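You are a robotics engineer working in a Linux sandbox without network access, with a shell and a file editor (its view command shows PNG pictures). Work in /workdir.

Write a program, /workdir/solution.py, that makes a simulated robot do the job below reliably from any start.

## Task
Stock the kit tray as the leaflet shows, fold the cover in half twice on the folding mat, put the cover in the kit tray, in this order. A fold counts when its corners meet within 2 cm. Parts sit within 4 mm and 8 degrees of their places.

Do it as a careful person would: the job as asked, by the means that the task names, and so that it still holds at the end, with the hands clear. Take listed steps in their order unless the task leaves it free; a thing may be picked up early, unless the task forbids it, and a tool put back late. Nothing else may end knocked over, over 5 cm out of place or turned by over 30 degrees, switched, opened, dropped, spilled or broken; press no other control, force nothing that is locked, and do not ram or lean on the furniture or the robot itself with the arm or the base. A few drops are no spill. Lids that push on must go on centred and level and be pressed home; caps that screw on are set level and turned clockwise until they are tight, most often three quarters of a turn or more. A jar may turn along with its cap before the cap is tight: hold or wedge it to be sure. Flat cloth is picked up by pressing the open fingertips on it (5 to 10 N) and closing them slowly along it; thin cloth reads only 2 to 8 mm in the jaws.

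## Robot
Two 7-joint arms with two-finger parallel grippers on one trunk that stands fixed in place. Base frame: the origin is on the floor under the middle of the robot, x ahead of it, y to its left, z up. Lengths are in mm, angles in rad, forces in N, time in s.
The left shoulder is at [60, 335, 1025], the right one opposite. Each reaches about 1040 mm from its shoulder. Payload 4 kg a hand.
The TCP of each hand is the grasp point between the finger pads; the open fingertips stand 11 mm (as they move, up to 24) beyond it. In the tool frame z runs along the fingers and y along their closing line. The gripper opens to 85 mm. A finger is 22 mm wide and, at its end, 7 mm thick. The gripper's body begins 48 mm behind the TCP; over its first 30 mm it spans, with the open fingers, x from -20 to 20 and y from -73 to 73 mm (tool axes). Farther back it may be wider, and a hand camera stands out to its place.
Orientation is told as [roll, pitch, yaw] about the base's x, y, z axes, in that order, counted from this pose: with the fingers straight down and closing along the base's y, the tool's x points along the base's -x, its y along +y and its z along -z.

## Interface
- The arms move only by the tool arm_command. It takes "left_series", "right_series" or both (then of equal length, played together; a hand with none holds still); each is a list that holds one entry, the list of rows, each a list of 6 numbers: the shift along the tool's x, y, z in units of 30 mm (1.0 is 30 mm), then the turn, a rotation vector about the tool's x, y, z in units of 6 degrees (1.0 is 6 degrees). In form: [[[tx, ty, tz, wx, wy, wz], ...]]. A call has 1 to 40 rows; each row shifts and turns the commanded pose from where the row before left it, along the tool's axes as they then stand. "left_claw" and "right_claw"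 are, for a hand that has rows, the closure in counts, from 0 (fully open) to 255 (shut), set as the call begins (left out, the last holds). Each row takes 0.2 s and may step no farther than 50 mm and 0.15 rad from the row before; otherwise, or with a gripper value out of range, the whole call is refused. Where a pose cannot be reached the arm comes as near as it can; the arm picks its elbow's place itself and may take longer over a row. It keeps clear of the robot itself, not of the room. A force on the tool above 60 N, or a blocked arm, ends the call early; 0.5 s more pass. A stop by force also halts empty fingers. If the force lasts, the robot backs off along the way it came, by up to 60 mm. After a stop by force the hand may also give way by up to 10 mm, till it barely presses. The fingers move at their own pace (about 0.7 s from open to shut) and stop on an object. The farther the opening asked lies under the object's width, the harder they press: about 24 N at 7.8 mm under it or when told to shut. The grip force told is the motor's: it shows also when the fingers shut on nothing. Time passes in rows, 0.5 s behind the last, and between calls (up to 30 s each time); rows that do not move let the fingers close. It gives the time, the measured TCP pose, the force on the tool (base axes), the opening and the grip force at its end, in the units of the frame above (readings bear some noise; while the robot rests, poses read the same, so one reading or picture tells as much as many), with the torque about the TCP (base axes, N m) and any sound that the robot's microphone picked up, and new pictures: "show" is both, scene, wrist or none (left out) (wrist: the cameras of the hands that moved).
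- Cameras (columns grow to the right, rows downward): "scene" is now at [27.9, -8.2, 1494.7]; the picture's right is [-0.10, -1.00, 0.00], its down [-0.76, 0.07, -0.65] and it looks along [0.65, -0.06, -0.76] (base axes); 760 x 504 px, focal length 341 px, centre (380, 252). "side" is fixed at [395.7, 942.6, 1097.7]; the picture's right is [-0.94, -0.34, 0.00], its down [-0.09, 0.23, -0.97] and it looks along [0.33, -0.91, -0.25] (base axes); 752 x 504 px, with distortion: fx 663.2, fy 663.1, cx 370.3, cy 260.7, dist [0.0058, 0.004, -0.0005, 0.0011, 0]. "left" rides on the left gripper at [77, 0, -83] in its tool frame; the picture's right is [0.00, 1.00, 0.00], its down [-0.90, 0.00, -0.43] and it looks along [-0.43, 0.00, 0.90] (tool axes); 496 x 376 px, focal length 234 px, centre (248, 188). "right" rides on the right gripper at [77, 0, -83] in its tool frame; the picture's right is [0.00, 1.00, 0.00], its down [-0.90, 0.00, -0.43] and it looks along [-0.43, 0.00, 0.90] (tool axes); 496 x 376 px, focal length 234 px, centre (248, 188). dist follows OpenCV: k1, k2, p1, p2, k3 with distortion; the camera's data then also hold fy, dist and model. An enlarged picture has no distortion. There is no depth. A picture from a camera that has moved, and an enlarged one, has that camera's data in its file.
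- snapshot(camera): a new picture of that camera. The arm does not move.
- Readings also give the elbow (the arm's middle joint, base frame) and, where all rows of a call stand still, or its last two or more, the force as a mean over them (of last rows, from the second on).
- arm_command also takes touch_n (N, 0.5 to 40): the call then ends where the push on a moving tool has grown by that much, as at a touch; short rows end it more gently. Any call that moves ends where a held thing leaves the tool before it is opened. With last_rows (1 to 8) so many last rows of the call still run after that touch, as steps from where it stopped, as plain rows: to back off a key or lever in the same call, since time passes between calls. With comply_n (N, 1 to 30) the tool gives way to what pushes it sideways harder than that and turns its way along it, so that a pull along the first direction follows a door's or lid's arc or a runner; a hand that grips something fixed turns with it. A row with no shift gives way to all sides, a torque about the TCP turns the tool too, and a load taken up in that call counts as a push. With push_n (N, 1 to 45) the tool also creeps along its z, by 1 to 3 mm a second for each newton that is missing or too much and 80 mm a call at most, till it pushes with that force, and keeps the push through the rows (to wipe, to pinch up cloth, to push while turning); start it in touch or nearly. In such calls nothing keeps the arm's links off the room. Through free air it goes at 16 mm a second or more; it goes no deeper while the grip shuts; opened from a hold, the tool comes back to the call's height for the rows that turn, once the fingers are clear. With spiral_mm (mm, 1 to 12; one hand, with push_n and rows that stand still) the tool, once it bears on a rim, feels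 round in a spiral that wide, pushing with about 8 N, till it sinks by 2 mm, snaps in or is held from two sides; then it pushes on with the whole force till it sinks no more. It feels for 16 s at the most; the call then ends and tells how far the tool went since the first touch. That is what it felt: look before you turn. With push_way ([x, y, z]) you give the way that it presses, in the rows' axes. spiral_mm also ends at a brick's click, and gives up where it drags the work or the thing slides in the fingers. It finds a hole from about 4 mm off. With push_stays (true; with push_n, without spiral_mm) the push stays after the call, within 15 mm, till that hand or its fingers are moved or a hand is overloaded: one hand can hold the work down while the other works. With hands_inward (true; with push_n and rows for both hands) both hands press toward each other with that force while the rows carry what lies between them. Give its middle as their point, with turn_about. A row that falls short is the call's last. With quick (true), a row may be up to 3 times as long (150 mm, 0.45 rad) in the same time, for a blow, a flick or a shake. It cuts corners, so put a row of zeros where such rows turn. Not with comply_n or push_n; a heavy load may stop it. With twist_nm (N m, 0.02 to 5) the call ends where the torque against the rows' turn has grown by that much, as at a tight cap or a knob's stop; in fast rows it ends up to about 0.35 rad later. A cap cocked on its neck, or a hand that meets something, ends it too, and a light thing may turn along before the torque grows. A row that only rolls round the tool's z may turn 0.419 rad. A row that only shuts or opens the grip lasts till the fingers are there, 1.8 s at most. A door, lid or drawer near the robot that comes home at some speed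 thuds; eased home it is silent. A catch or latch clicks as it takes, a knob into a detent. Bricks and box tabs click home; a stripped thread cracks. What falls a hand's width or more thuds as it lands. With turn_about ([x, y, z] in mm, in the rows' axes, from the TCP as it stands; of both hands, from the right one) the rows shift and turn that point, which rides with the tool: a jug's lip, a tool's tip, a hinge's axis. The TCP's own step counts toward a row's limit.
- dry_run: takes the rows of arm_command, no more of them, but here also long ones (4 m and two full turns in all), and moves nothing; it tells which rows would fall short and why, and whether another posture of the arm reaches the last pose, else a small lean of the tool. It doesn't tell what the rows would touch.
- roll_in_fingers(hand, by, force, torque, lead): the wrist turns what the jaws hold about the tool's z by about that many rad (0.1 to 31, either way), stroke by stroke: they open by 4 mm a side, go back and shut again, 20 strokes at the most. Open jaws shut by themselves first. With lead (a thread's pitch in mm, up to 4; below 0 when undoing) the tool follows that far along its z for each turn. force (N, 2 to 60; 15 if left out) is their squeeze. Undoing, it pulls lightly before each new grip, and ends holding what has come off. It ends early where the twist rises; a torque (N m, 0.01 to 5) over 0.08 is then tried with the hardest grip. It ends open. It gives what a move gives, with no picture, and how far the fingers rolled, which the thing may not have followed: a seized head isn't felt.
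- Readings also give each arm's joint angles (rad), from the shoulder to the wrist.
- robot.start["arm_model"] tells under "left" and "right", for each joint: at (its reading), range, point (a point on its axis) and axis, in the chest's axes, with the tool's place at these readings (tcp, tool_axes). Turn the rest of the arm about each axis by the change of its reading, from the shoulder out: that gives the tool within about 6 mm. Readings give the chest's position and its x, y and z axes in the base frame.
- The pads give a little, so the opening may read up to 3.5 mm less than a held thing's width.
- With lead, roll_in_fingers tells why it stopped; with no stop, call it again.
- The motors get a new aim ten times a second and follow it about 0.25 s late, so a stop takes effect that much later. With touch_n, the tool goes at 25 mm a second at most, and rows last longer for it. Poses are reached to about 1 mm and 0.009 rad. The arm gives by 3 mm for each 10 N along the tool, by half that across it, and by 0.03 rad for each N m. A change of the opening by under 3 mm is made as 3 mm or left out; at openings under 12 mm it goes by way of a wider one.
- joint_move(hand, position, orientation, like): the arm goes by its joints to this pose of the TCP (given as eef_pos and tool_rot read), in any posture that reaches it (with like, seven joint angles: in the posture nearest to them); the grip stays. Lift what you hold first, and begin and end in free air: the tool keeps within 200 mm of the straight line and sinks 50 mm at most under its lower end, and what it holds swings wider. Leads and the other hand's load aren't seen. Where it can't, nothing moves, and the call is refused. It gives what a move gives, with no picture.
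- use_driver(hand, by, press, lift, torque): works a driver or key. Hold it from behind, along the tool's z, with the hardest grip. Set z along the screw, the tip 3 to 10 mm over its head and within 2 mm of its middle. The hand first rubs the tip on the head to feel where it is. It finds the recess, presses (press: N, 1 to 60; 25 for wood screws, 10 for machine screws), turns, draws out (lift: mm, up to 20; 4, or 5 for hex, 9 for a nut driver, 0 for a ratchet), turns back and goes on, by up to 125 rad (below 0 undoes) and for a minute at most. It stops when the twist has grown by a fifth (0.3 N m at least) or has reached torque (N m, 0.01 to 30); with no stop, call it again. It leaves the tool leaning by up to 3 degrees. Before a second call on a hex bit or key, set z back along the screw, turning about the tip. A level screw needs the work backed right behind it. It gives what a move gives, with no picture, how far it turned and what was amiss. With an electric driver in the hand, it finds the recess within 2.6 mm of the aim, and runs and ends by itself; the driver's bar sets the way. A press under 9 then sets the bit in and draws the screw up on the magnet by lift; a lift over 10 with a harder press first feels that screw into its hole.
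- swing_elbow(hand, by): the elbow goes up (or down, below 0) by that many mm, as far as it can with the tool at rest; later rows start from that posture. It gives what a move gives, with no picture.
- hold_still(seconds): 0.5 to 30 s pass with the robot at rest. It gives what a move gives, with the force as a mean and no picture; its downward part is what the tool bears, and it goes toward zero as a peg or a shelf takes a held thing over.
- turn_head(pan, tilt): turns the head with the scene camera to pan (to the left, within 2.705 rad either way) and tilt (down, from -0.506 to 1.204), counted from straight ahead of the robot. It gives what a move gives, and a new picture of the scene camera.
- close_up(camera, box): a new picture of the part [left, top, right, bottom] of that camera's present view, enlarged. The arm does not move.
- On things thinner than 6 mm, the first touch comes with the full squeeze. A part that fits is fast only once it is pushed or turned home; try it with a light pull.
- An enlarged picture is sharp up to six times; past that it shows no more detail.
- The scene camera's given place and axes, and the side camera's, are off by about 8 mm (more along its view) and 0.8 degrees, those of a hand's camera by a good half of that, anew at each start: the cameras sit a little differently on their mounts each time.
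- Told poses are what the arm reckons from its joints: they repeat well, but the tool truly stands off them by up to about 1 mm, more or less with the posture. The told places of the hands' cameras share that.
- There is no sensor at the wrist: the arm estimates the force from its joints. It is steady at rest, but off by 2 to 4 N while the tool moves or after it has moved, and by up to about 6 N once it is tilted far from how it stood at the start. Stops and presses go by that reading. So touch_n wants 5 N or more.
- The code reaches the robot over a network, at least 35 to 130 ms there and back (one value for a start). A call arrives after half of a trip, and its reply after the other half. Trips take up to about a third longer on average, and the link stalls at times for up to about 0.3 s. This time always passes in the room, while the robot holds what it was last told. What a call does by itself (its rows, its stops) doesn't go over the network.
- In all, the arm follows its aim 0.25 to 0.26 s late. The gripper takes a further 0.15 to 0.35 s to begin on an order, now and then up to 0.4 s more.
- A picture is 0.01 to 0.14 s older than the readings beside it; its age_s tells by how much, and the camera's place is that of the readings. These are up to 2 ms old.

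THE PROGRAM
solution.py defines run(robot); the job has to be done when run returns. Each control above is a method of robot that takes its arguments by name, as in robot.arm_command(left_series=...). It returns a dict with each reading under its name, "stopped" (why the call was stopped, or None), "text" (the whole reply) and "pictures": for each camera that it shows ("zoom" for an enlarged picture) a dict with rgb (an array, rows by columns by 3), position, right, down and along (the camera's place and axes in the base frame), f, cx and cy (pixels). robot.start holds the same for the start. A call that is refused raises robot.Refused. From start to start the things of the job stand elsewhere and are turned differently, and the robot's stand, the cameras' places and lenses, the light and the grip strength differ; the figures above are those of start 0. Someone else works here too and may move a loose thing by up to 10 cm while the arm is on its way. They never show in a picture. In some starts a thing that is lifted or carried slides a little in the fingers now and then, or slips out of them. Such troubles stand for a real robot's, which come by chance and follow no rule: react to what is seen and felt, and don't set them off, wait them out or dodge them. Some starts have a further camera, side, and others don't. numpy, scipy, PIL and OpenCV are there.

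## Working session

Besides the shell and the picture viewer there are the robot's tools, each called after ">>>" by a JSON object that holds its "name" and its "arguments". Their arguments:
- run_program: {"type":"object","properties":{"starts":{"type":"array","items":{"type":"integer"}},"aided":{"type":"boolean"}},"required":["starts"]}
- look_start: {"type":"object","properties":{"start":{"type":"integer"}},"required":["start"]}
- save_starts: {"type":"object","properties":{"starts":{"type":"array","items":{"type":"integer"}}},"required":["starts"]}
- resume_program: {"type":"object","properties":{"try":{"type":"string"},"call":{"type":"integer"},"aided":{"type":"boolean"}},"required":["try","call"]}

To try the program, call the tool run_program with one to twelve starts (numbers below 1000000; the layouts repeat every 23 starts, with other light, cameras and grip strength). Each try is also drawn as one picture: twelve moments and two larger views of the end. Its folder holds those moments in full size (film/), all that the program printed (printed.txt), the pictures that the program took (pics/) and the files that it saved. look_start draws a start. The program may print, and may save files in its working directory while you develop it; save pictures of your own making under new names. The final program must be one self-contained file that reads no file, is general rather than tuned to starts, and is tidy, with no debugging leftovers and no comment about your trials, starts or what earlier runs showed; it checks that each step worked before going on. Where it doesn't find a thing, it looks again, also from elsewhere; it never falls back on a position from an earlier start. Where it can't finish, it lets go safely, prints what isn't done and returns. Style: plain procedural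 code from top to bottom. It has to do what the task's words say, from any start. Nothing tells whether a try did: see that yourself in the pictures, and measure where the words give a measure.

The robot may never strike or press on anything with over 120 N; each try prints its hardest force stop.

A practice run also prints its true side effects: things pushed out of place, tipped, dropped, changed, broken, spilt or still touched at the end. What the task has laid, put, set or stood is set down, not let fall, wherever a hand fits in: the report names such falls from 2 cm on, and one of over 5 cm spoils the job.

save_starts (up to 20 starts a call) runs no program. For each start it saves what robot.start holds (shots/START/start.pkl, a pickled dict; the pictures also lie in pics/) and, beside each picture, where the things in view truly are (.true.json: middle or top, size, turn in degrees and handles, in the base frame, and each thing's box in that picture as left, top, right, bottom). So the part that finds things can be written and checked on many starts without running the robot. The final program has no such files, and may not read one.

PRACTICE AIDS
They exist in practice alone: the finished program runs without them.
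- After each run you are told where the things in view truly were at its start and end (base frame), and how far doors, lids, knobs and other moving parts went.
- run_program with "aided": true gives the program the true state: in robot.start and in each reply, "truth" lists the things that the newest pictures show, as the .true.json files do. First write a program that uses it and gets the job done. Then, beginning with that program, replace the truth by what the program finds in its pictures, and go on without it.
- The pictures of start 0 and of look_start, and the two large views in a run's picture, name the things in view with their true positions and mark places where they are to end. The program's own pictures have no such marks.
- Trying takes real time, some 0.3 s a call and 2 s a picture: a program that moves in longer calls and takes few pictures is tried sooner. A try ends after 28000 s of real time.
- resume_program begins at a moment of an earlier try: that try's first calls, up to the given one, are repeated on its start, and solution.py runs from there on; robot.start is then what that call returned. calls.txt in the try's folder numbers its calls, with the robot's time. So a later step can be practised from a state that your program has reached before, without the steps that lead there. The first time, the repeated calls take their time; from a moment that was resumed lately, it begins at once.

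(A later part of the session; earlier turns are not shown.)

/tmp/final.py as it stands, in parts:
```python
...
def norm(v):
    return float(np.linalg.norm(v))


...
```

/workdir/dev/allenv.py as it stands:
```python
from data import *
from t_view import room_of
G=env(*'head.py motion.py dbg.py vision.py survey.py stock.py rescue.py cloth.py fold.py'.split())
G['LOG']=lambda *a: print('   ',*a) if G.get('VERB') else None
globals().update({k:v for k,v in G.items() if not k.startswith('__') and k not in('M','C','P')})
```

```bash
cd /workdir; cat dev/t_fold.py; cat dev/t_strip.py; cat dev/t_skew.py | head -40
```

```text
import sys,glob,re,numpy as np
def pts(l): return np.array(eval(re.search(r'\[\[.*?\]\]',l).group(0)),float)
for pat in sys.argv[1:]:
  for d in sorted(glob.glob('/workdir/runs/%s*'%pat)):
    try: L=open(d+'/log.txt').read().split('\n')
    except OSError: continue
    n=0
    for l in L:
        if l.startswith('== spread'): n+=1
        if l.startswith('C flat'):
            o=pts(l); c=o.mean(0)
            idx=[int(np.argmax((o-c)[:,:2]@w)) for w in ((-1,-1),(1,-1),(1,1),(-1,1))]  # NR FR FL NL
            o=o[idx]; ref=np.array([(-174,-207),(174,-207),(174,207),(-174,207)])
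            q=o[:,:2]-c[:2]; a=np.arctan2((ref[:,0]*q[:,1]-ref[:,1]*q[:,0]).sum(),(ref*q).sum())
            e=q@np.array([[np.cos(a),-np.sin(a)],[np.sin(a),np.cos(a)]])-ref
            print('\n'+d[14:].replace('_start','/'),'n%d'%(n-1),'flat',' '.join('%d,%d,%d'%(*r,z-743) for r,z in zip(e,o[:,2])),end=''); n=0
        f=lambda v:'%d,%d,%d'%tuple(v)
        if l.startswith('C strip'):
            o=pts(l)[idx]; print(' | strip R',f(o[1]-o[0]),'L',f(o[2]-o[3]),end='')
        if l.startswith(('C packet','C end')):
            o=pts(l)[idx]; print(' |',l[2:5],' '.join(f(p-o[0]) for p in o[1:]),'gap %d'%np.linalg.norm(o[:,None]-o,axis=-1).max(),end='')
print()
from allenv import *
import pickle
D=pickle.load(open('/tmp/flat.pkl','rb'))
F=[];Ls=[]
side=int(sys.argv[1])
for e in D:
    G['room'].clear(); G['room'].update(e['room']); room=G['room']
    pic=developed('scene',e['strip_pic']); s=e['strip']; a,b=((0,1),(3,2))[side]
    c=vec(490,s[[a,b],1].mean())
    grid=lattice(c-(50,55),c+(50,55),0.5)
    im=np.clip(plan_view(pic,grid,mat_top()+2)[::-1,::-1,::-1]*1.2,0,255).astype(np.uint8).copy()
    for k,col in ((a,(0,0,255)),(b,(255,0,0))):
        p=on_level(pic,project(pic,s[k]),mat_top()+2)[:2]
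        q=((c+(50,55)-p)/0.5).astype(int); cv2.circle(im,(int(q[1]),int(q[0])),3,col,1)
    pk=e.get('packet')
    F.append(im); Ls.append(e['run'][1:]+(' %d,%d,%d'%tuple(pk[b]-pk[a]) if pk is not None else ''))
sheet(F,'/tmp/a.png',9,1.0,labels=Ls)
import pickle,numpy as np
D=pickle.load(open('/tmp/flat.pkl','rb'))
rows=[]
for e in D:
    o=e['flat'];idx=e['idx'];h=e['hang'];s=e['strip']
    face='acw' if (idx[1]-idx[0])%4==1 else 'cw '
    d=np.linalg.norm(o[0]-o[2])-np.linalg.norm(o[1]-o[3])
    rows.append('%s %-8s diag %+4.0f z %s  hang y: L%+3d R%+3d x: L%+3d R%+3d strip shear L%+3d R%+3d'%(face,e['run'],d,(o[:,2]-743).astype(int).tolist(),h[2,1]-h[3,1],h[1,1]-h[0,1],h[2,0]-h[3,0],h[1,0]-h[0,0],s[2,1]-s[3,1],s[1,1]-s[0,1]))
print('\n'.join(sorted(rows)))
```

```bash
cd /workdir; cat dev/stock.py dev/survey.py
```

```text
def hand_points(pose, width):
    """Points on the outside of the fingers, the wrist and the hand camera."""
    tip, half = tip_length(width), width / 2
    knuckle = np.clip(half + 35, 64, 73)
    points = [(x, half + y, z) for z in np.arange(tip, tip - 38, -6) for x in (-11, 0, 11) for y in (0, 4, 7.5)]
    points += [(x, half + 13.5, z) for z in np.arange(tip - 6, tip - 38, -6) for x in (-8, 0, 8)]
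    points += [(a * x, y, z) for z in (tip - 39, -35, -48, -78) for a in (-1, 0, 1)
               for x, y in ((20, half + 2), (20, half + 18), (14, min(knuckle, half + 34 - z - 25)))]
    points += [(x, -y, z) for x, y, z in points]
    points += [(*radius * heading(angle), z) for z, radius in ((-80, 38), (-115, 40), (-150, 47), (-200, 47), (-310, 52))
               for angle in np.arange(0, 6.2, 0.4)]
    points += [(x, y, z) for x in (60, 80, 98) for y in (-16, 0, 16) for z in (-60, -105)]
    return pose[:3] + np.array(points) @ axes(pose).T


def gap_to(points, kind, frame, foot=0.0):
    width, height, _ = PARTS[kind]
    if kind == "box":
        beside = outside(frame, vec(width, BOX_LENGTH), points)
    else:
        beside = np.linalg.norm(points[:, :2] - frame[:2], axis=1) - width / 2
    return np.maximum(beside, points[:, 2] - room["table"] - foot - height).min()


def clearance(pose, width, others):
    """The least gap between the hand and the wall, the table, the tray, its kit and the other parts."""
    points = hand_points(pose, width)
    beside = (np.abs(base_to_local(room["tray"], points)[:, None] - TRAY_BLOCKS[:, :2]) - TRAY_BLOCKS[:, 2:4]).max(-1)
    gaps = [np.maximum(beside, points[:, 2:] - room["table"] - TRAY_BLOCKS[:, 4]).min(),
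            points[:, 1].min() - room["wall"], points[:, 2].min() - room["table"] + 3]
    gaps += [gap_to(points, kind, place_in_tray(y), TRAY_FLOOR + foot) for kind, y, foot in room["stocked"]]
    return min(gaps + [gap_to(points, *part) for part in others])


def place_in_tray(y):
    return np.r_[local_to_base(room["tray"], (PEG_ROW, y)), room["tray"][2] + np.pi / 2]


def grasp_pose(kind, place, foot, yaw, lean, width):
    """The pose whose fingertips hold a part that stands on this level."""
    height = PARTS[kind][2] + tip_length(width) * np.cos(lean) + 5 * abs(lean)
    return np.r_[place[:2], foot + height, yaw, -lean * heading(yaw)]


def plan_grasp(kind, frame, others, near):
    """Yaw, lean, width across the jaws and opening of the best grasp: clear, upright and near the given yaw."""
    if kind == "box":
        ways = [(wrap(frame[2], np.pi / 2) - quarter * np.pi / 2) for quarter in range(5)]
        ways = [(yaw, BOX_LENGTH if abs(np.cos(yaw - frame[2])) > 0.5 else PARTS[kind][0]) for yaw in ways]
    else:
        ways = [(yaw, PARTS[kind][0]) for yaw in -np.pi / 12 * np.arange(2, 21)]
    best = (np.inf, None)
    for lean in (0, 0.1, -0.1, 0.2, -0.2, 0.3, 0.45, 0.6):
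        for (yaw, width), spare in ((way, spare) for way in ways if -5.4 < way[0] < -0.1 for spare in (18, 10)):
            cost = 25 * abs(lean) + abs(yaw - near) - 0.2 * spare + 12 * (width == BOX_LENGTH)
            pose, jaws = grasp_pose(kind, frame, room["table"], yaw, lean, width), min(width + spare, 85)
            if cost < best[0] and within_reach("right", shifted(pose, z=70)):
                cost += 2 * max(7 - clearance(pose, jaws, others), 0)
                best = min(best, (cost, (yaw, lean, width, jaws)), key=lambda entry: entry[0])
    return best[1]


def placing_yaw(kind, y, foot, lean):
    width, floor = PARTS[kind][0], room["table"] + TRAY_FLOOR + foot
    yaws = room["tray"][2] - (vec(np.pi) if kind == "box" else np.arange(0.6, 5.3, 0.05))
    return max(yaws, key=lambda yaw: min(clearance(grasp_pose(kind, place_in_tray(y), floor, yaw, lean, width), width + 7,
                                                   room["parts"]), 5) - 0.4 * abs(yaw + 2.3))


def check_tray(robot, yaw):
    """Measure the tray with the hand turned as it will be when placing, so that the camera's error cancels."""
    pose = over_tray(*(vec(-50, 0) + 50 * heading(yaw)), 160, yaw, 0.3)
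    if not move(robot, {"right": pose}, rest=2, grip={"right": 85}):
        return False
    tray = fit_rim([snap(robot, "right")], room["tray"], TRAY_SIZE, room["table"] + TRAY_RIM, True)
    LOG('tray', room["tray"], tray)
    if tray is not None:
        room["tray"] = tray
    return tray is not None


def spot_part(picture, kind, frame, radius):
    """The part's frame if the picture shows it within this distance of where it is expected."""
    level = room["table"] + PARTS[kind][1]
    if kind == "box":
        found = find_box([picture], level)
    else:
        grid = lattice(frame[:2] - 50, frame[:2] + 50, 2.0)
        scores = round_scores(picture, kind, grid, level) * (np.linalg.norm(grid - frame[:2], axis=-1) < radius)
        hole = hole_in(picture, at_level(grid[peak(scores)], level)) if scores.max() > 0.25 else None
        found = None if hole is None else np.r_[hole[0][:2], 0]
    return found if found is not None and norm(found[:2] - frame[:2]) < radius else None


def rise(robot, height):
    """Go straight up, and only then back from the wall and from the limit of the arm's reach."""
    pose = here("right")
    top = shifted(pose, z=max(room["table"] + height - pose[2], 0))
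    top = shifted(top, x=0 if within_reach("right", top) else -25, y=max(0, room["wall"] + 100 - pose[1]))
    return move(robot, {"right": [shifted(pose, z=min(70, top[2] - pose[2])), top]})


def approach(robot, pose, jaws):
    """Bring the open hand to 70 mm over a grasp; it turns only where it is well clear of the wall."""
    high = shifted(pose, y=max(0, room["wall"] + 150 - pose[1]), z=110)
    return move(robot, {"right": [shifted(high, x=0 if within_reach("right", high) else -25), shifted(pose, z=70)]},
                rest=2, grip={"right": jaws})


def close_on(robot, pose, width, jaws):
    move(robot, {"right": pose}, step=10, touch_n=8)
    if now["stopped"]:
        return False
    stay(robot, ["right"], 4, grip={"right": 0})
    if abs(opening("right") - width) < 6:
        return True
    stay(robot, ["right"], 3, grip={"right": jaws})
    return False


def pick_part(robot, part, yaw, lean, width, jaws):
    """Grip a part that stands on the table, looking twice on the way down in case it has been moved."""
    kind, frame = part
    top = room["table"] + PARTS[kind][1]
    if not approach(robot, grasp_pose(kind, frame, room["table"], yaw, lean, width), jaws):
        return False
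    for radius in (10, 5):
        found = spot_part(snap(robot, "right"), kind, frame, radius)
        LOG('spot', found)
        if found is None:
            return False
        yaw += wrap(found[2] - frame[2], np.pi)
        frame, pose = found, grasp_pose(kind, found, room["table"], yaw, lean, width)
        if radius == 10:
            move(robot, {"right": shifted(pose, z=top + 10 + tip_length(jaws) - pose[2])}, rest=2)
    if not close_on(robot, pose, width, jaws):
        return False
    room["parts"] = [other for other in room["parts"] if other is not part]
    place, tool = measured("right")
    room["held"] = dict(kind=kind, width=width, lean=lean, top=tool.T @ (at_level(frame, top) - place), hole=None,
                        axes=tool.T @ turn(UP * (here("right")[3] + np.pi / 2 * (width != BOX_LENGTH))))
    check_hold(robot)
    return True


def check_hold(robot):
    """Measure where the held part's top is in the tool's axes; False if the part is gone or askew."""
    held = room["held"]
    if abs(opening("right") - held["width"]) > 6:
        return False
    place, tool = measured("right")
    top, lie, picture = place + tool @ held["top"], tool @ held["axes"], snap(robot, "right")
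    if held["kind"] == "box":
        outline = body_outline(picture, is_red)
        if outline is None:
            return False
        fit = least_squares(lambda s: box_misses(picture, outline, top + tool @ s[:3], turn(tool[:, 1] * s[3]) @ lie),
                            np.zeros(4), loss="soft_l1", x_scale=[1, 1, 1, 0.03])
        LOG('hold box', held["top"], fit.x, np.percentile(np.abs(fit.fun), 80))
        held["top"] = held["top"] + fit.x[:3]
        return abs(fit.x[3]) < 0.12
    picture = zoom_on(robot, "right", picture, top + lattice((-22, -22), (23, 23), 44) @ lie[:, :2].T)
    hole = hole_in(picture, top, 12, lie)
    if hole is None:
        LOG('hold none')
        return False
    held["hole"] = held["hole"] or hole[1:]
    scale, squeeze = held["hole"][0] / hole[1], hole[2] / hole[1] * held["hole"][0] / held["hole"][1]
    LOG('hold', held["top"], 'level', tool.T @ (hole[0] - place), 'scale %.3f squeeze %.3f' % (scale, squeeze), np.array(hole[1:]))
    if norm(hole[0] - top) > 1 or abs(scale - 1) > 0.02:
        top = picture["position"] + (hole[0] - picture["position"]) * scale
    else:
        top = hole[0]
    held["top"] = tool.T @ (top - place)
    return abs(squeeze - 1) < 0.1


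def holding_at(place, foot, yaw):
    """The pose that puts the held part's foot on this level over the place."""
    held = room["held"]
    pose = np.r_[place[:2], foot + PARTS[held["kind"]][1], yaw, -held["lean"] * heading(yaw)]
    pose[:3] -= axes(pose) @ held["top"]
    return pose


def carry_to(robot, place, yaw):
    """Carry the held part over the place, no higher than it takes to clear what stands on the way."""
    start, turned = here("right"), here("right")[3]
    way = np.linspace(start[:2], place[:2], 20)
    things = [(frame, PARTS[kind][1]) for kind, frame in room["parts"]]
    things += [(place_in_tray(y), TRAY_FLOOR + foot + PARTS[kind][1]) for kind, y, foot in room["stocked"]]
    tops = [top for frame, top in things if np.linalg.norm(way - frame[:2], axis=1).min() < 80]
    foot = room["table"] + max(tops + [PEG_TOP]) + 9
    origin = start[:3] + axes(start) @ room["held"]["top"]
    route = [holding_at(origin, foot, turned), holding_at(place, foot, yaw)]
    if start[1] < room["wall"] + 130:
        route.insert(1, holding_at(vec(origin[0], room["wall"] + 130), foot, turned))
    return move(robot, {"right": route}, step=28, rest=1)


def let_go(robot):
    stay(robot, ["right"], 3, grip={"right": min(opening("right") + 6.5, 85)})
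    room["held"] = None
    rise(robot, 140)


def seat_part(robot, y, foot, yaw):
    """Carry the held part to its place in the tray and slide it home. True if it got there."""
    place, floor = place_in_tray(y), room["table"] + TRAY_FLOOR + foot
    entry = room["table"] + (TRAY_RIM if room["held"]["kind"] == "box" else PEG_TOP)
    if not (carry_to(robot, place, yaw) and check_hold(robot)):
        return False
    picture, level = snap(robot, "right"), room["table"] + TRAY_RIM
    marks = rim_points(picture, room["tray"], TRAY_SIZE, level, 12, True)
    LOG('rim', len(marks), np.median(rim_misses(picture, marks, room["tray"], TRAY_SIZE, level)) if len(marks) else None)
    seat = holding_at(place, floor, yaw)
    if not move(robot, {"right": holding_at(place, entry + 4, yaw)}, step=20, rest=1):
        return False
    move(robot, {"right": shifted(seat, z=-6)}, step=5, touch_n=7)
    if here("right")[2] > seat[2] + 10:
        stay(robot, ["right"], 3, push_n=10, spiral_mm=5, push_way=(axes(seat).T @ -UP).tolist())
    LOG('seated', here("right") - seat)
    return here("right")[2] < seat[2] + 10


def stock_part(robot, kind, y, foot):
    near = placing_yaw(kind, y, foot, 0)
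    plans = [(part, plan_grasp(*part, [other for other in room["parts"] if other is not part], near))
             for part in room["parts"] if part[0] == kind]
    plans = sorted(((part, plan) for part, plan in plans if plan is not None), key=lambda entry: abs(entry[1][1]))
    if not plans:
        return False
    part, plan = plans[0]
    LOG('plan', part, np.array(plan))
    if not (check_tray(robot, placing_yaw(kind, y, foot, plan[1])) and pick_part(robot, part, *plan)):
        return False
    return plan[2] != BOX_LENGTH and seat_part(robot, y, foot, placing_yaw(kind, y, foot, plan[1]))


def over_tray(x, y, z, yaw, lean=0.0):
    """A pose of the right hand given in the tray's frame, leaning towards its camera's side."""
    yaw += room["tray"][2]
    return np.r_[local_to_base(room["tray"], (x, y)), room["table"] + z, yaw, -lean * heading(yaw)]


def parked(hand):
    return vec(430, 600 if hand == "left" else -300, room["table"] + 260, home_yaw(hand), 0, 0)


def face_head(robot, place):
    pan = bearing(place[:2] - vec(30, 0))
    return note(robot.turn_head(pan=pan, tilt=0.83))["pictures"]["scene"]


def find_mat_and_tray(shots):
    pictures = [developed(camera, picture) for camera, picture in shots]
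    table = table_level(pictures)
    mat = find_rectangle(pictures, MAT_SIZE, table)
    tray = None if mat is None else find_rectangle(pictures, TRAY_SIZE, table + 15, mat)
    if tray is not None:
        room.update(mat=mat, tray=tray, table=table)
    return tray is not None


def survey(robot):
    """Look at the table from several sides, calibrate the cameras on it and list the loose parts."""
    shots = [(camera, robot.start["pictures"][camera]) for camera in CAMERAS]
    sides = [0, 500, -500]
    while not find_mat_and_tray(shots):
        if not sides:
            raise RuntimeError("the folding mat and the kit tray were not found")
        shots.append(("scene", face_head(robot, vec(720, sides.pop(0)))))
    room["wall"] = room["tray"][1] - 300
    room["scene"] = face_head(robot, room["mat"][:2] - vec(0, 120))
    mat, table, shots = room["mat"], room["table"], []
    lefts = [reaching("left", vec(mat[0] + x, mat[1] + y, table + z), yaw, least=lean) for x, y, z, yaw, lean in
             ((-70, 150, 280, 1.6, 0), (-130, 120, 290, 3.1, 0.35), (-150, 200, 170, 3.1, 0.2), (-70, 0, 280, 4.6, 0))]
    rights = [over_tray(*pose) for pose in ((-200, 110, 300, -1.57), (-265, -150, 300, -3.14, 0.3), (-200, 0, 170, -3.14, 0.25),
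                                            (-200, -50, 290, -4.6), (-265, 150, 300, -3.14, 0.3))]
    for left, right in zip(lefts + [None], rights):
        move(robot, {"left": parked("left") if left is None else left, "right": right}, rest=2, grip={"left": 85, "right": 85})
        shots += [(hand, robot.snapshot(camera=hand)["pictures"][hand]) for hand in ("right", "left")[:1 + (left is not None)]]
    shots.append(("scene", robot.snapshot(camera="scene")["pictures"]["scene"]))
    find_mat_and_tray(shots)
    balance_colours(shots)
    calibrate(shots, (36, 24, 14))
    views = [developed(camera, picture) for camera, picture in shots if camera == "right"]
    if calibrate(shots, (9, 9), find_parts(views)) > 0.6:
        raise RuntimeError("the cameras could not be calibrated on the mat and the tray")
    views = [developed(camera, picture) for camera, picture in shots if camera == "right"]
    room.update(wall=right_edge(views), parts=find_parts(views))


def look_again(robot, height=300):
    """Find the tray and the loose parts anew, from four places above them."""
    views = []
    for x, y in ((-275, -150), (-275, 0), (-275, 170), (-130, 0)):
        pose = over_tray(x, y, height, -np.pi, 0.3)
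        pose[1] = max(pose[1], room["wall"] + 150)
        move(robot, {"right": pose}, rest=2, grip={"right": 85})
        views.append(snap(robot, "right"))
    level = room["table"] + TRAY_RIM
    for tray in (room["tray"], find_rectangle(views, TRAY_SIZE, level, room["mat"])):
        tray = None if tray is None else fit_rim(views, tray, TRAY_SIZE, level, True)
        if tray is not None:
            room["tray"] = tray
            break
    room["parts"] = find_parts(views)
    return views
```

```bash
cd /workdir; cat > dev/t_face2.py <<'EOF'
import sys,glob,re,numpy as np
def pts(l): return np.array(eval(re.search(r'\[\[.*?\]\]',l).group(0)),float)
rows=[]
for pat in sys.argv[1:]:
  for d in sorted(glob.glob('/workdir/runs/%s*'%pat)):
    try: L=open(d+'/log.txt').read().split('\n')
    except OSError: continue
    e=None
    for l in L:
        if l.startswith('C flat'):
            o=pts(l); c=o.mean(0)
            idx=[int(np.argmax((o-c)[:,:2]@w)) for w in ((-1,-1),(1,-1),(1,1),(-1,1))]
            o=o[idx]
            e=dict(run=d[14:].replace('_start','/'),face='acw' if (idx[1]-idx[0])%4==1 else 'cw ',idx=idx,flat=o,diag=np.linalg.norm(o[0]-o[2])-np.linalg.norm(o[1]-o[3])); rows.append(e)
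        if e is None: continue
        if l.startswith('C strip'): e['strip']=pts(l)[idx]
        if l.startswith('C packet'): e['packet']=pts(l)[idx]
        m=re.match(r'C delta laid \d roll (\S+)',l)
        if m: e['roll']=m.group(1)
f=lambda v:'%+3d,%+3d,%+3d'%tuple(v)
for e in sorted(rows,key=lambda e:(e['face'],e['run'])):
    if 'strip' not in e: continue
    s=e['strip']; t='%s %-8s i%d diag%+3d strip R %s L %s'%(e['face'],e['run'],e['idx'][0],e['diag'],f(s[1]-s[0]),f(s[2]-s[3]))
    if 'packet' in e and np.linalg.norm(e['packet'][0]-e['packet'][3])<100:
        p=e['packet']; t+=' | roll %s FR-NR %s FL-NL %s FL-FR %s gap %d'%(e.get('roll','-'),f(p[1]-p[0]),f(p[2]-p[3]),f(p[2]-p[1]),np.linalg.norm(p[:,None]-p,axis=-1).max())
    print(t)
EOF
python dev/t_face2.py 050 051 052 053
```

```text
acw 050/62   i1 diag-19 strip R  +3,-13, +1 L  +5,-24,-32 | roll - FR-NR -10, +3,+13 FL-NL  -1, -5, -9 FL-FR -15,-19, -4 gap 31
acw 050/62   i1 diag-13 strip R  -5, -5,-32 L  -8,-12, -7 | roll - FR-NR  -9, -4,+10 FL-NL  -6, -3, +4 FL-FR -39,-24, -4 gap 55
acw 050/79   i1 diag -5 strip R  +0,-11, -2 L  +5, -4, -7 | roll - FR-NR  +4,+18, -1 FL-NL  +9,+12, -2 FL-FR  +0, -4, +1 gap 18
acw 050/91   i1 diag -4 strip R  +7, -8, -5 L +11, -8, -9 | roll - FR-NR  +9,+17, +0 FL-NL  +3, +1,-10 FL-FR  +2, -8, +2 gap 19
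acw 050/92   i1 diag +4 strip R +12, -2, -7 L  +2, -2, -4 | roll - FR-NR  -5, -5, +2 FL-NL  +0, +1, -3 FL-FR  +1, +2, +1 gap 8
acw 050/94   i1 diag-31 strip R +16,-21,-30 L +12,-12, -9 | roll - FR-NR  -3, +0, +2 FL-NL  +1, -5,-10 FL-FR +11, +3, -1 gap 15
acw 051/102  i3 diag -4 strip R  +7, -2, -6 L +13, -1,-10 | roll - FR-NR  +4, -2, +1 FL-NL  +9,+10, -4 FL-FR -16,-11, -5 gap 32
acw 051/103  i1 diag -1 strip R  +0, -2, -4 L  +9, -4, -8 | roll - FR-NR  -1, +0, +2 FL-NL  +1, +1, -2 FL-FR  -1, -2, +0 gap 5
acw 051/105  i3 diag-29 strip R  +5, -7, -9 L +16, -8,-17 | roll - FR-NR  +7,+17, +0 FL-NL +10, +3,-21 FL-FR +14, -7, +3 gap 27
acw 051/107  i1 diag +0 strip R  +1, -8, -1 L  +6, -2, -2 | roll - FR-NR  +4,+13, +2 FL-NL  +2, +0, +0 FL-FR  -2, -2, +1 gap 13
acw 051/108  i1 diag -3 strip R  +7,-13, -7 L  -8,-17,-15 | roll - FR-NR  -5, -3, +2 FL-NL  -3, -5, -3 FL-FR +12, +3, +9 gap 20
acw 051/109  i3 diag-11 strip R  +1, -7, -2 L  +3, +0, -4 | roll - FR-NR  +7,+16, +2 FL-NL  +2, +4, -3 FL-FR  -4, -2, -1 gap 17
acw 051/110  i1 diag-21 strip R  +1,-13,-15 L  +3, -1, -1 | roll - FR-NR  -1, +6, +7 FL-NL  +5, +4, -3 FL-FR  -5, -3, -1 gap 14
acw 051/111  i1 diag-12 strip R  +8, -8,-16 L  +1, -4, -1 | roll - FR-NR  -3, +3, +4 FL-NL  +5, +2, +1 FL-FR +14, +7, -2 gap 15
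acw 052/112  i3 diag +5 strip R  +3, -2, -4 L  +2, +0, -1 | roll - FR-NR  +2, +4, +0 FL-NL  +1, +4, -1 FL-FR +15,+17, -5 gap 27
acw 052/113  i1 diag-11 strip R -15, -7,-18 L  +2, +0, +0 | roll - FR-NR -19, +6,+10 FL-NL +11,+11, +1 FL-FR +37,+37, -9 gap 53
acw 052/116  i1 diag-16 strip R  +5,-15,-29 L +14, -3,-12 | roll - FR-NR  +4,+19, +6 FL-NL  -1, -1, -9 FL-FR +26,+31, -6 gap 60
acw 052/117  i1 diag -3 strip R  +9, -6,-26 L  +4, -3, -6 | roll - FR-NR  -1, +0, +2 FL-NL  +2, -1, -8 FL-FR +19,+16, +2 gap 26
acw 052/118  i1 diag -2 strip R  +4, -6, +0 L  +0, -4, +0 | roll - FR-NR  +0, +2, +2 FL-NL  -1, -3, -1 FL-FR  -1, -1, +2 gap 6
acw 052/123  i1 diag-10 strip R  +5, -6,-16 L +15, +1,-14 | roll - FR-NR  -1, +2, +2 FL-NL  +5, +0,-17 FL-FR  +8, +3, +0 gap 19
acw 052/124  i1 diag-16 strip R  -2,-13, +1 L  +7, +1, -6 | roll - FR-NR  -1,+16, -8 FL-NL  +1,+10, -7 FL-FR +62,+36, -2 gap 80
acw 053/125  i1 diag-28 strip R  +2,-12, +2 L +10, -7,-12 | roll 0.60 FR-NR  +5,+17, -4 FL-NL +11, -3,-10 FL-FR +10,-13,+14 gap 26
acw 053/125  i1 diag-15 strip R  +2, -8, +4 L  +5,-12, -6 | roll 0.38 FR-NR +11,+15, -2 FL-NL  +1, -3, -3 FL-FR  -9, -9,+11 gap 18
acw 053/125  i3 diag-20 strip R  +6, -7,-19 L +13, -1,-19 | roll 0.60 FR-NR +18, +9, -4 FL-NL  -6, -2, -9 FL-FR -20, +4, +0 gap 20
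acw 053/128  i3 diag -3 strip R  +4, -6, -3 L  -4, -8, -2 | roll 0.22 FR-NR  +7,+15, +0 FL-NL  -2, -3, -1 FL-FR  -2, -3, +3 gap 17
acw 053/128  i3 diag -7 strip R  +7, -5, -1 L  -1,-10, -3 | roll 0.13 FR-NR +11,+14, +0 FL-NL  -1, -3, +0 FL-FR -16, -1, +2 gap 17
acw 053/129  i1 diag -4 strip R  +6, -7, +1 L +11, -5,-12 | roll 0.14 FR-NR +11,+16, +1 FL-NL  +3, -2, -5 FL-FR  -7, -1, +0 gap 19
acw 053/131  i1 diag +3 strip R  +2,-11, +4 L  -7,-11,-32
acw 053/131  i1 diag -5 strip R  +1, -5, +0 L  +3, -6, -6 | roll 0.60 FR-NR  +9,+19, -7 FL-NL  +2, -2, -2 FL-FR  -8,-13, +7 gap 22
acw 053/131  i3 diag -9 strip R  +5,-17, -4 L  +0,-11,-27
acw 053/131  i3 diag-12 strip R  -1,-14, -9 L  -6, -8,-17
acw 053/131  i3 diag-13 strip R  +5,-18, -2 L  +0,-13,-21
acw 053/131  i3 diag-12 strip R  +6,-11, -4 L  +5, -8,-11 | roll 1.32 FR-NR  -2, +0, +4 FL-NL  +3, +0, -1 FL-FR -39,-48,-14 gap 65
acw 053/136  i1 diag -4 strip R  +5, -7, +3 L  +1, -6, -1 | roll 0.60 FR-NR  +9,+21, -1 FL-NL  +1, -2, -2 FL-FR  -9,-14, +3 gap 22
acw 053/136  i1 diag -6 strip R  +4, -7, +3 L  +0,-10, -1 | roll 0.10 FR-NR  +7,+18, -1 FL-NL  +2, -3, -1 FL-FR  +0, +0, +2 gap 21
acw 053/136  i1 diag -3 strip R  +1, -6, -1 L  +1, -7, -1 | roll 0.10 FR-NR  +9,+19, -2 FL-NL  +1, -3, -1 FL-FR  -6, -2, +1 gap 21
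cw  050/90   i0 diag +0 strip R  +4, +0, -3 L +14, -3,-11 | roll - FR-NR  +6, -2, +2 FL-NL  +0, -2, -9 FL-FR  -6, -9, +2 gap 15
cw  050/93   i0 diag+14 strip R  +9, -2,-12 L  -2,+10, -3 | roll - FR-NR  -1, +1, +4 FL-NL  -1,+23, +0 FL-FR  -6, -3, +1 gap 26
cw  050/95   i2 diag +8 strip R  +2, +3, +0 L  +4, +6, -5 | roll - FR-NR  +1, -2, +2 FL-NL  +9,+27, -4 FL-FR -14, -5, +2 gap 41
cw  050/96   i2 diag+15 strip R  +3, +9, +4 L  +9, +8,-22 | roll - FR-NR  +4, -6, +2 FL-NL +10,+26, -2 FL-FR -13, +1, +9 gap 38
cw  050/97   i2 diag+12 strip R  +3,+11, +0 L  +1, +7, +1 | roll - FR-NR  +7, -2, +1 FL-NL +10,+22,+14 FL-FR  +1, +7,+18 gap 27
cw  050/98   i2 diag -6 strip R  +8, +1, -7 L +11, +1,-12 | roll - FR-NR  +2, -3, +2 FL-NL  +4, +9, -8 FL-FR  -7, +0, -1 gap 17
cw  050/99   i2 diag +9 strip R -17,+19,-18 L  +8,+16,-12 | roll - FR-NR -33,-24, +0 FL-NL  +1,+36, -9 FL-FR  +3,+12, +2 gap 58
cw  051/102  i2 diag +0 strip R  +5,+10, +0 L  +8, +4, -3 | roll - FR-NR  +0, -1, +1 FL-NL +10,+22, +2 FL-FR -13, -4, +1 gap 35
cw  051/104  i0 diag -2 strip R +11, +1,-12 L  +2, +3, -1 | roll - FR-NR  -2, -3, +1 FL-NL  +7,+22, +3 FL-FR  +0, +0, +2 gap 26
cw  051/105  i0 diag +0 strip R  +7, -4, -8 L  +5, +3, -2 | roll - FR-NR +24, +1, +3 FL-NL  +2,+13, +0 FL-FR -41,-13,-10 gap 51
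cw  051/105  i2 diag +6 strip R  +3, +6, -8 L  +3, +8, +0 | roll - FR-NR  +2, -4, +2 FL-NL +10,+21,+13 FL-FR  +2, +0,+13 gap 26
cw  051/106  i2 diag +5 strip R  +3, +9, -1 L +10, +7,-21 | roll - FR-NR  -2, -4, +0 FL-NL +10,+27, -3 FL-FR -13, +0,+10 gap 41
cw  051/106  i2 diag +3 strip R  +8, +7, +0 L  +3, +1, -3 | roll - FR-NR  +8, -1, +1 FL-NL  +3,+16, +4 FL-FR -15, -4, +4 gap 26
cw  051/107  i2 diag+15 strip R  +8, +4,-12 L  +8, +6, -8 | roll - FR-NR  +4, -2,+10 FL-NL +10,+24, +5 FL-FR -14, -1, -4 gap 35
cw  051/107  i2 diag+17 strip R -10,+10, -5 L  +8,+10,-14 | roll - FR-NR  -5, -8, +3 FL-NL  +5,+21, +1 FL-FR  -5, +6, +1 gap 27
cw  051/108  i2 diag+19 strip R +11, +2,-10 L  +3, +4,-20 | roll - FR-NR  -1, -2,+13 FL-NL  +7,+22, +1 FL-FR  -9, -6, +2 gap 37
cw  051/110  i2 diag +5 strip R  +5, +5, -2 L  +9, +3,-12 | roll - FR-NR  +3, -4, +2 FL-NL  +5,+22,+10 FL-FR -14, -2,+10 gap 32
cw  052/114  i2 diag+15 strip R  +7,+12, -7 L  +0, +3, -2 | roll - FR-NR  +6, -4, +5 FL-NL  -1, +9, -1 FL-FR +27,+42, -2 gap 50
cw  052/115  i2 diag+19 strip R  +9, +5, -4 L  +4, +3,-15 | roll - FR-NR  +9, -2,+13 FL-NL  -1, +7, -3 FL-FR +24,+40, -8 gap 50
cw  052/119  i2 diag -5 strip R  +0, -1, -1 L +11, +5,-24 | roll - FR-NR  +2, +2, +0 FL-NL  -1,+12,-12 FL-FR  +7,+12, +3 gap 18
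cw  052/120  i2 diag+37 strip R  -2,+11, -6 L  -9,+17, -8 | roll - FR-NR +12, +1,+11 FL-NL -10,+15, -1 FL-FR +16,+34,-10 gap 44
cw  052/121  i2 diag +8 strip R  +7,+12, -3 L  +8, +2,-10 | roll - FR-NR  +8, -4, +6 FL-NL  +0, +6, -6 FL-FR +26,+48, -6 gap 55
cw  053/125  i2 diag+31 strip R +10,+12, -7 L  +3, +8,-12 | roll 0.60 FR-NR  +6, -3, +8 FL-NL  +0,+15, -3 FL-FR  -8, -1, +4 gap 24
cw  053/125  i0 diag +2 strip R  +6, +3,-12 L  +0, +3, -4 | roll 0.60 FR-NR  +0, -2, +9 FL-NL  -2,+11, +0 FL-FR -10, -2, -2 gap 18
cw  053/127  i0 diag +4 strip R  -1, +4, -1 L +13, +5,-11 | roll 0.60 FR-NR  +7, +4, +1 FL-NL  +3,+17, -3 FL-FR -11, -7, +3 gap 28
cw  053/130  i2 diag+25 strip R +13,+13, -4 L  +2, +3, -8 | roll 0.60 FR-NR +10, -3, +8 FL-NL  +4,+15, +1 FL-FR -37, -3, -1 gap 44
cw  053/130  i0 diag+45 strip R  +9, +6, -6 L  +5,+10,-18 | roll 0.60 FR-NR  +5, -1, +4 FL-NL  -1,+19, -7 FL-FR -15, -6, -3 gap 28
cw  053/131  i0 diag +5 strip R +10, +4,-13 L  +5, +3, -1 | roll 0.60 FR-NR  -4, -1, +7 FL-NL  +6, +1,-14 FL-FR  +8,-18, -6 gap 25
cw  053/133  i2 diag+18 strip R  +1, +4, -4 L  +8, +9,-23 | roll 0.60 FR-NR  +2, +0, +2 FL-NL  +2,+16,-17 FL-FR -13, -4, +0 gap 30
cw  053/134  i2 diag+12 strip R +14, +2, -6 L  +1, +2, -3 | roll 0.60 FR-NR  -1, +0, +6 FL-NL  +1,+14, +1 FL-FR  -6, +1, +0 gap 16
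cw  053/135  i0 diag +9 strip R +13,-13, +4 L  +2, -7,-40
cw  053/135  i0 diag+16 strip R  +6, +5, -5 L  +6, +5,-12 | roll 0.60 FR-NR  +3, +0, +1 FL-NL  +1,+13, -2 FL-FR -15, -2, +1 gap 22
```

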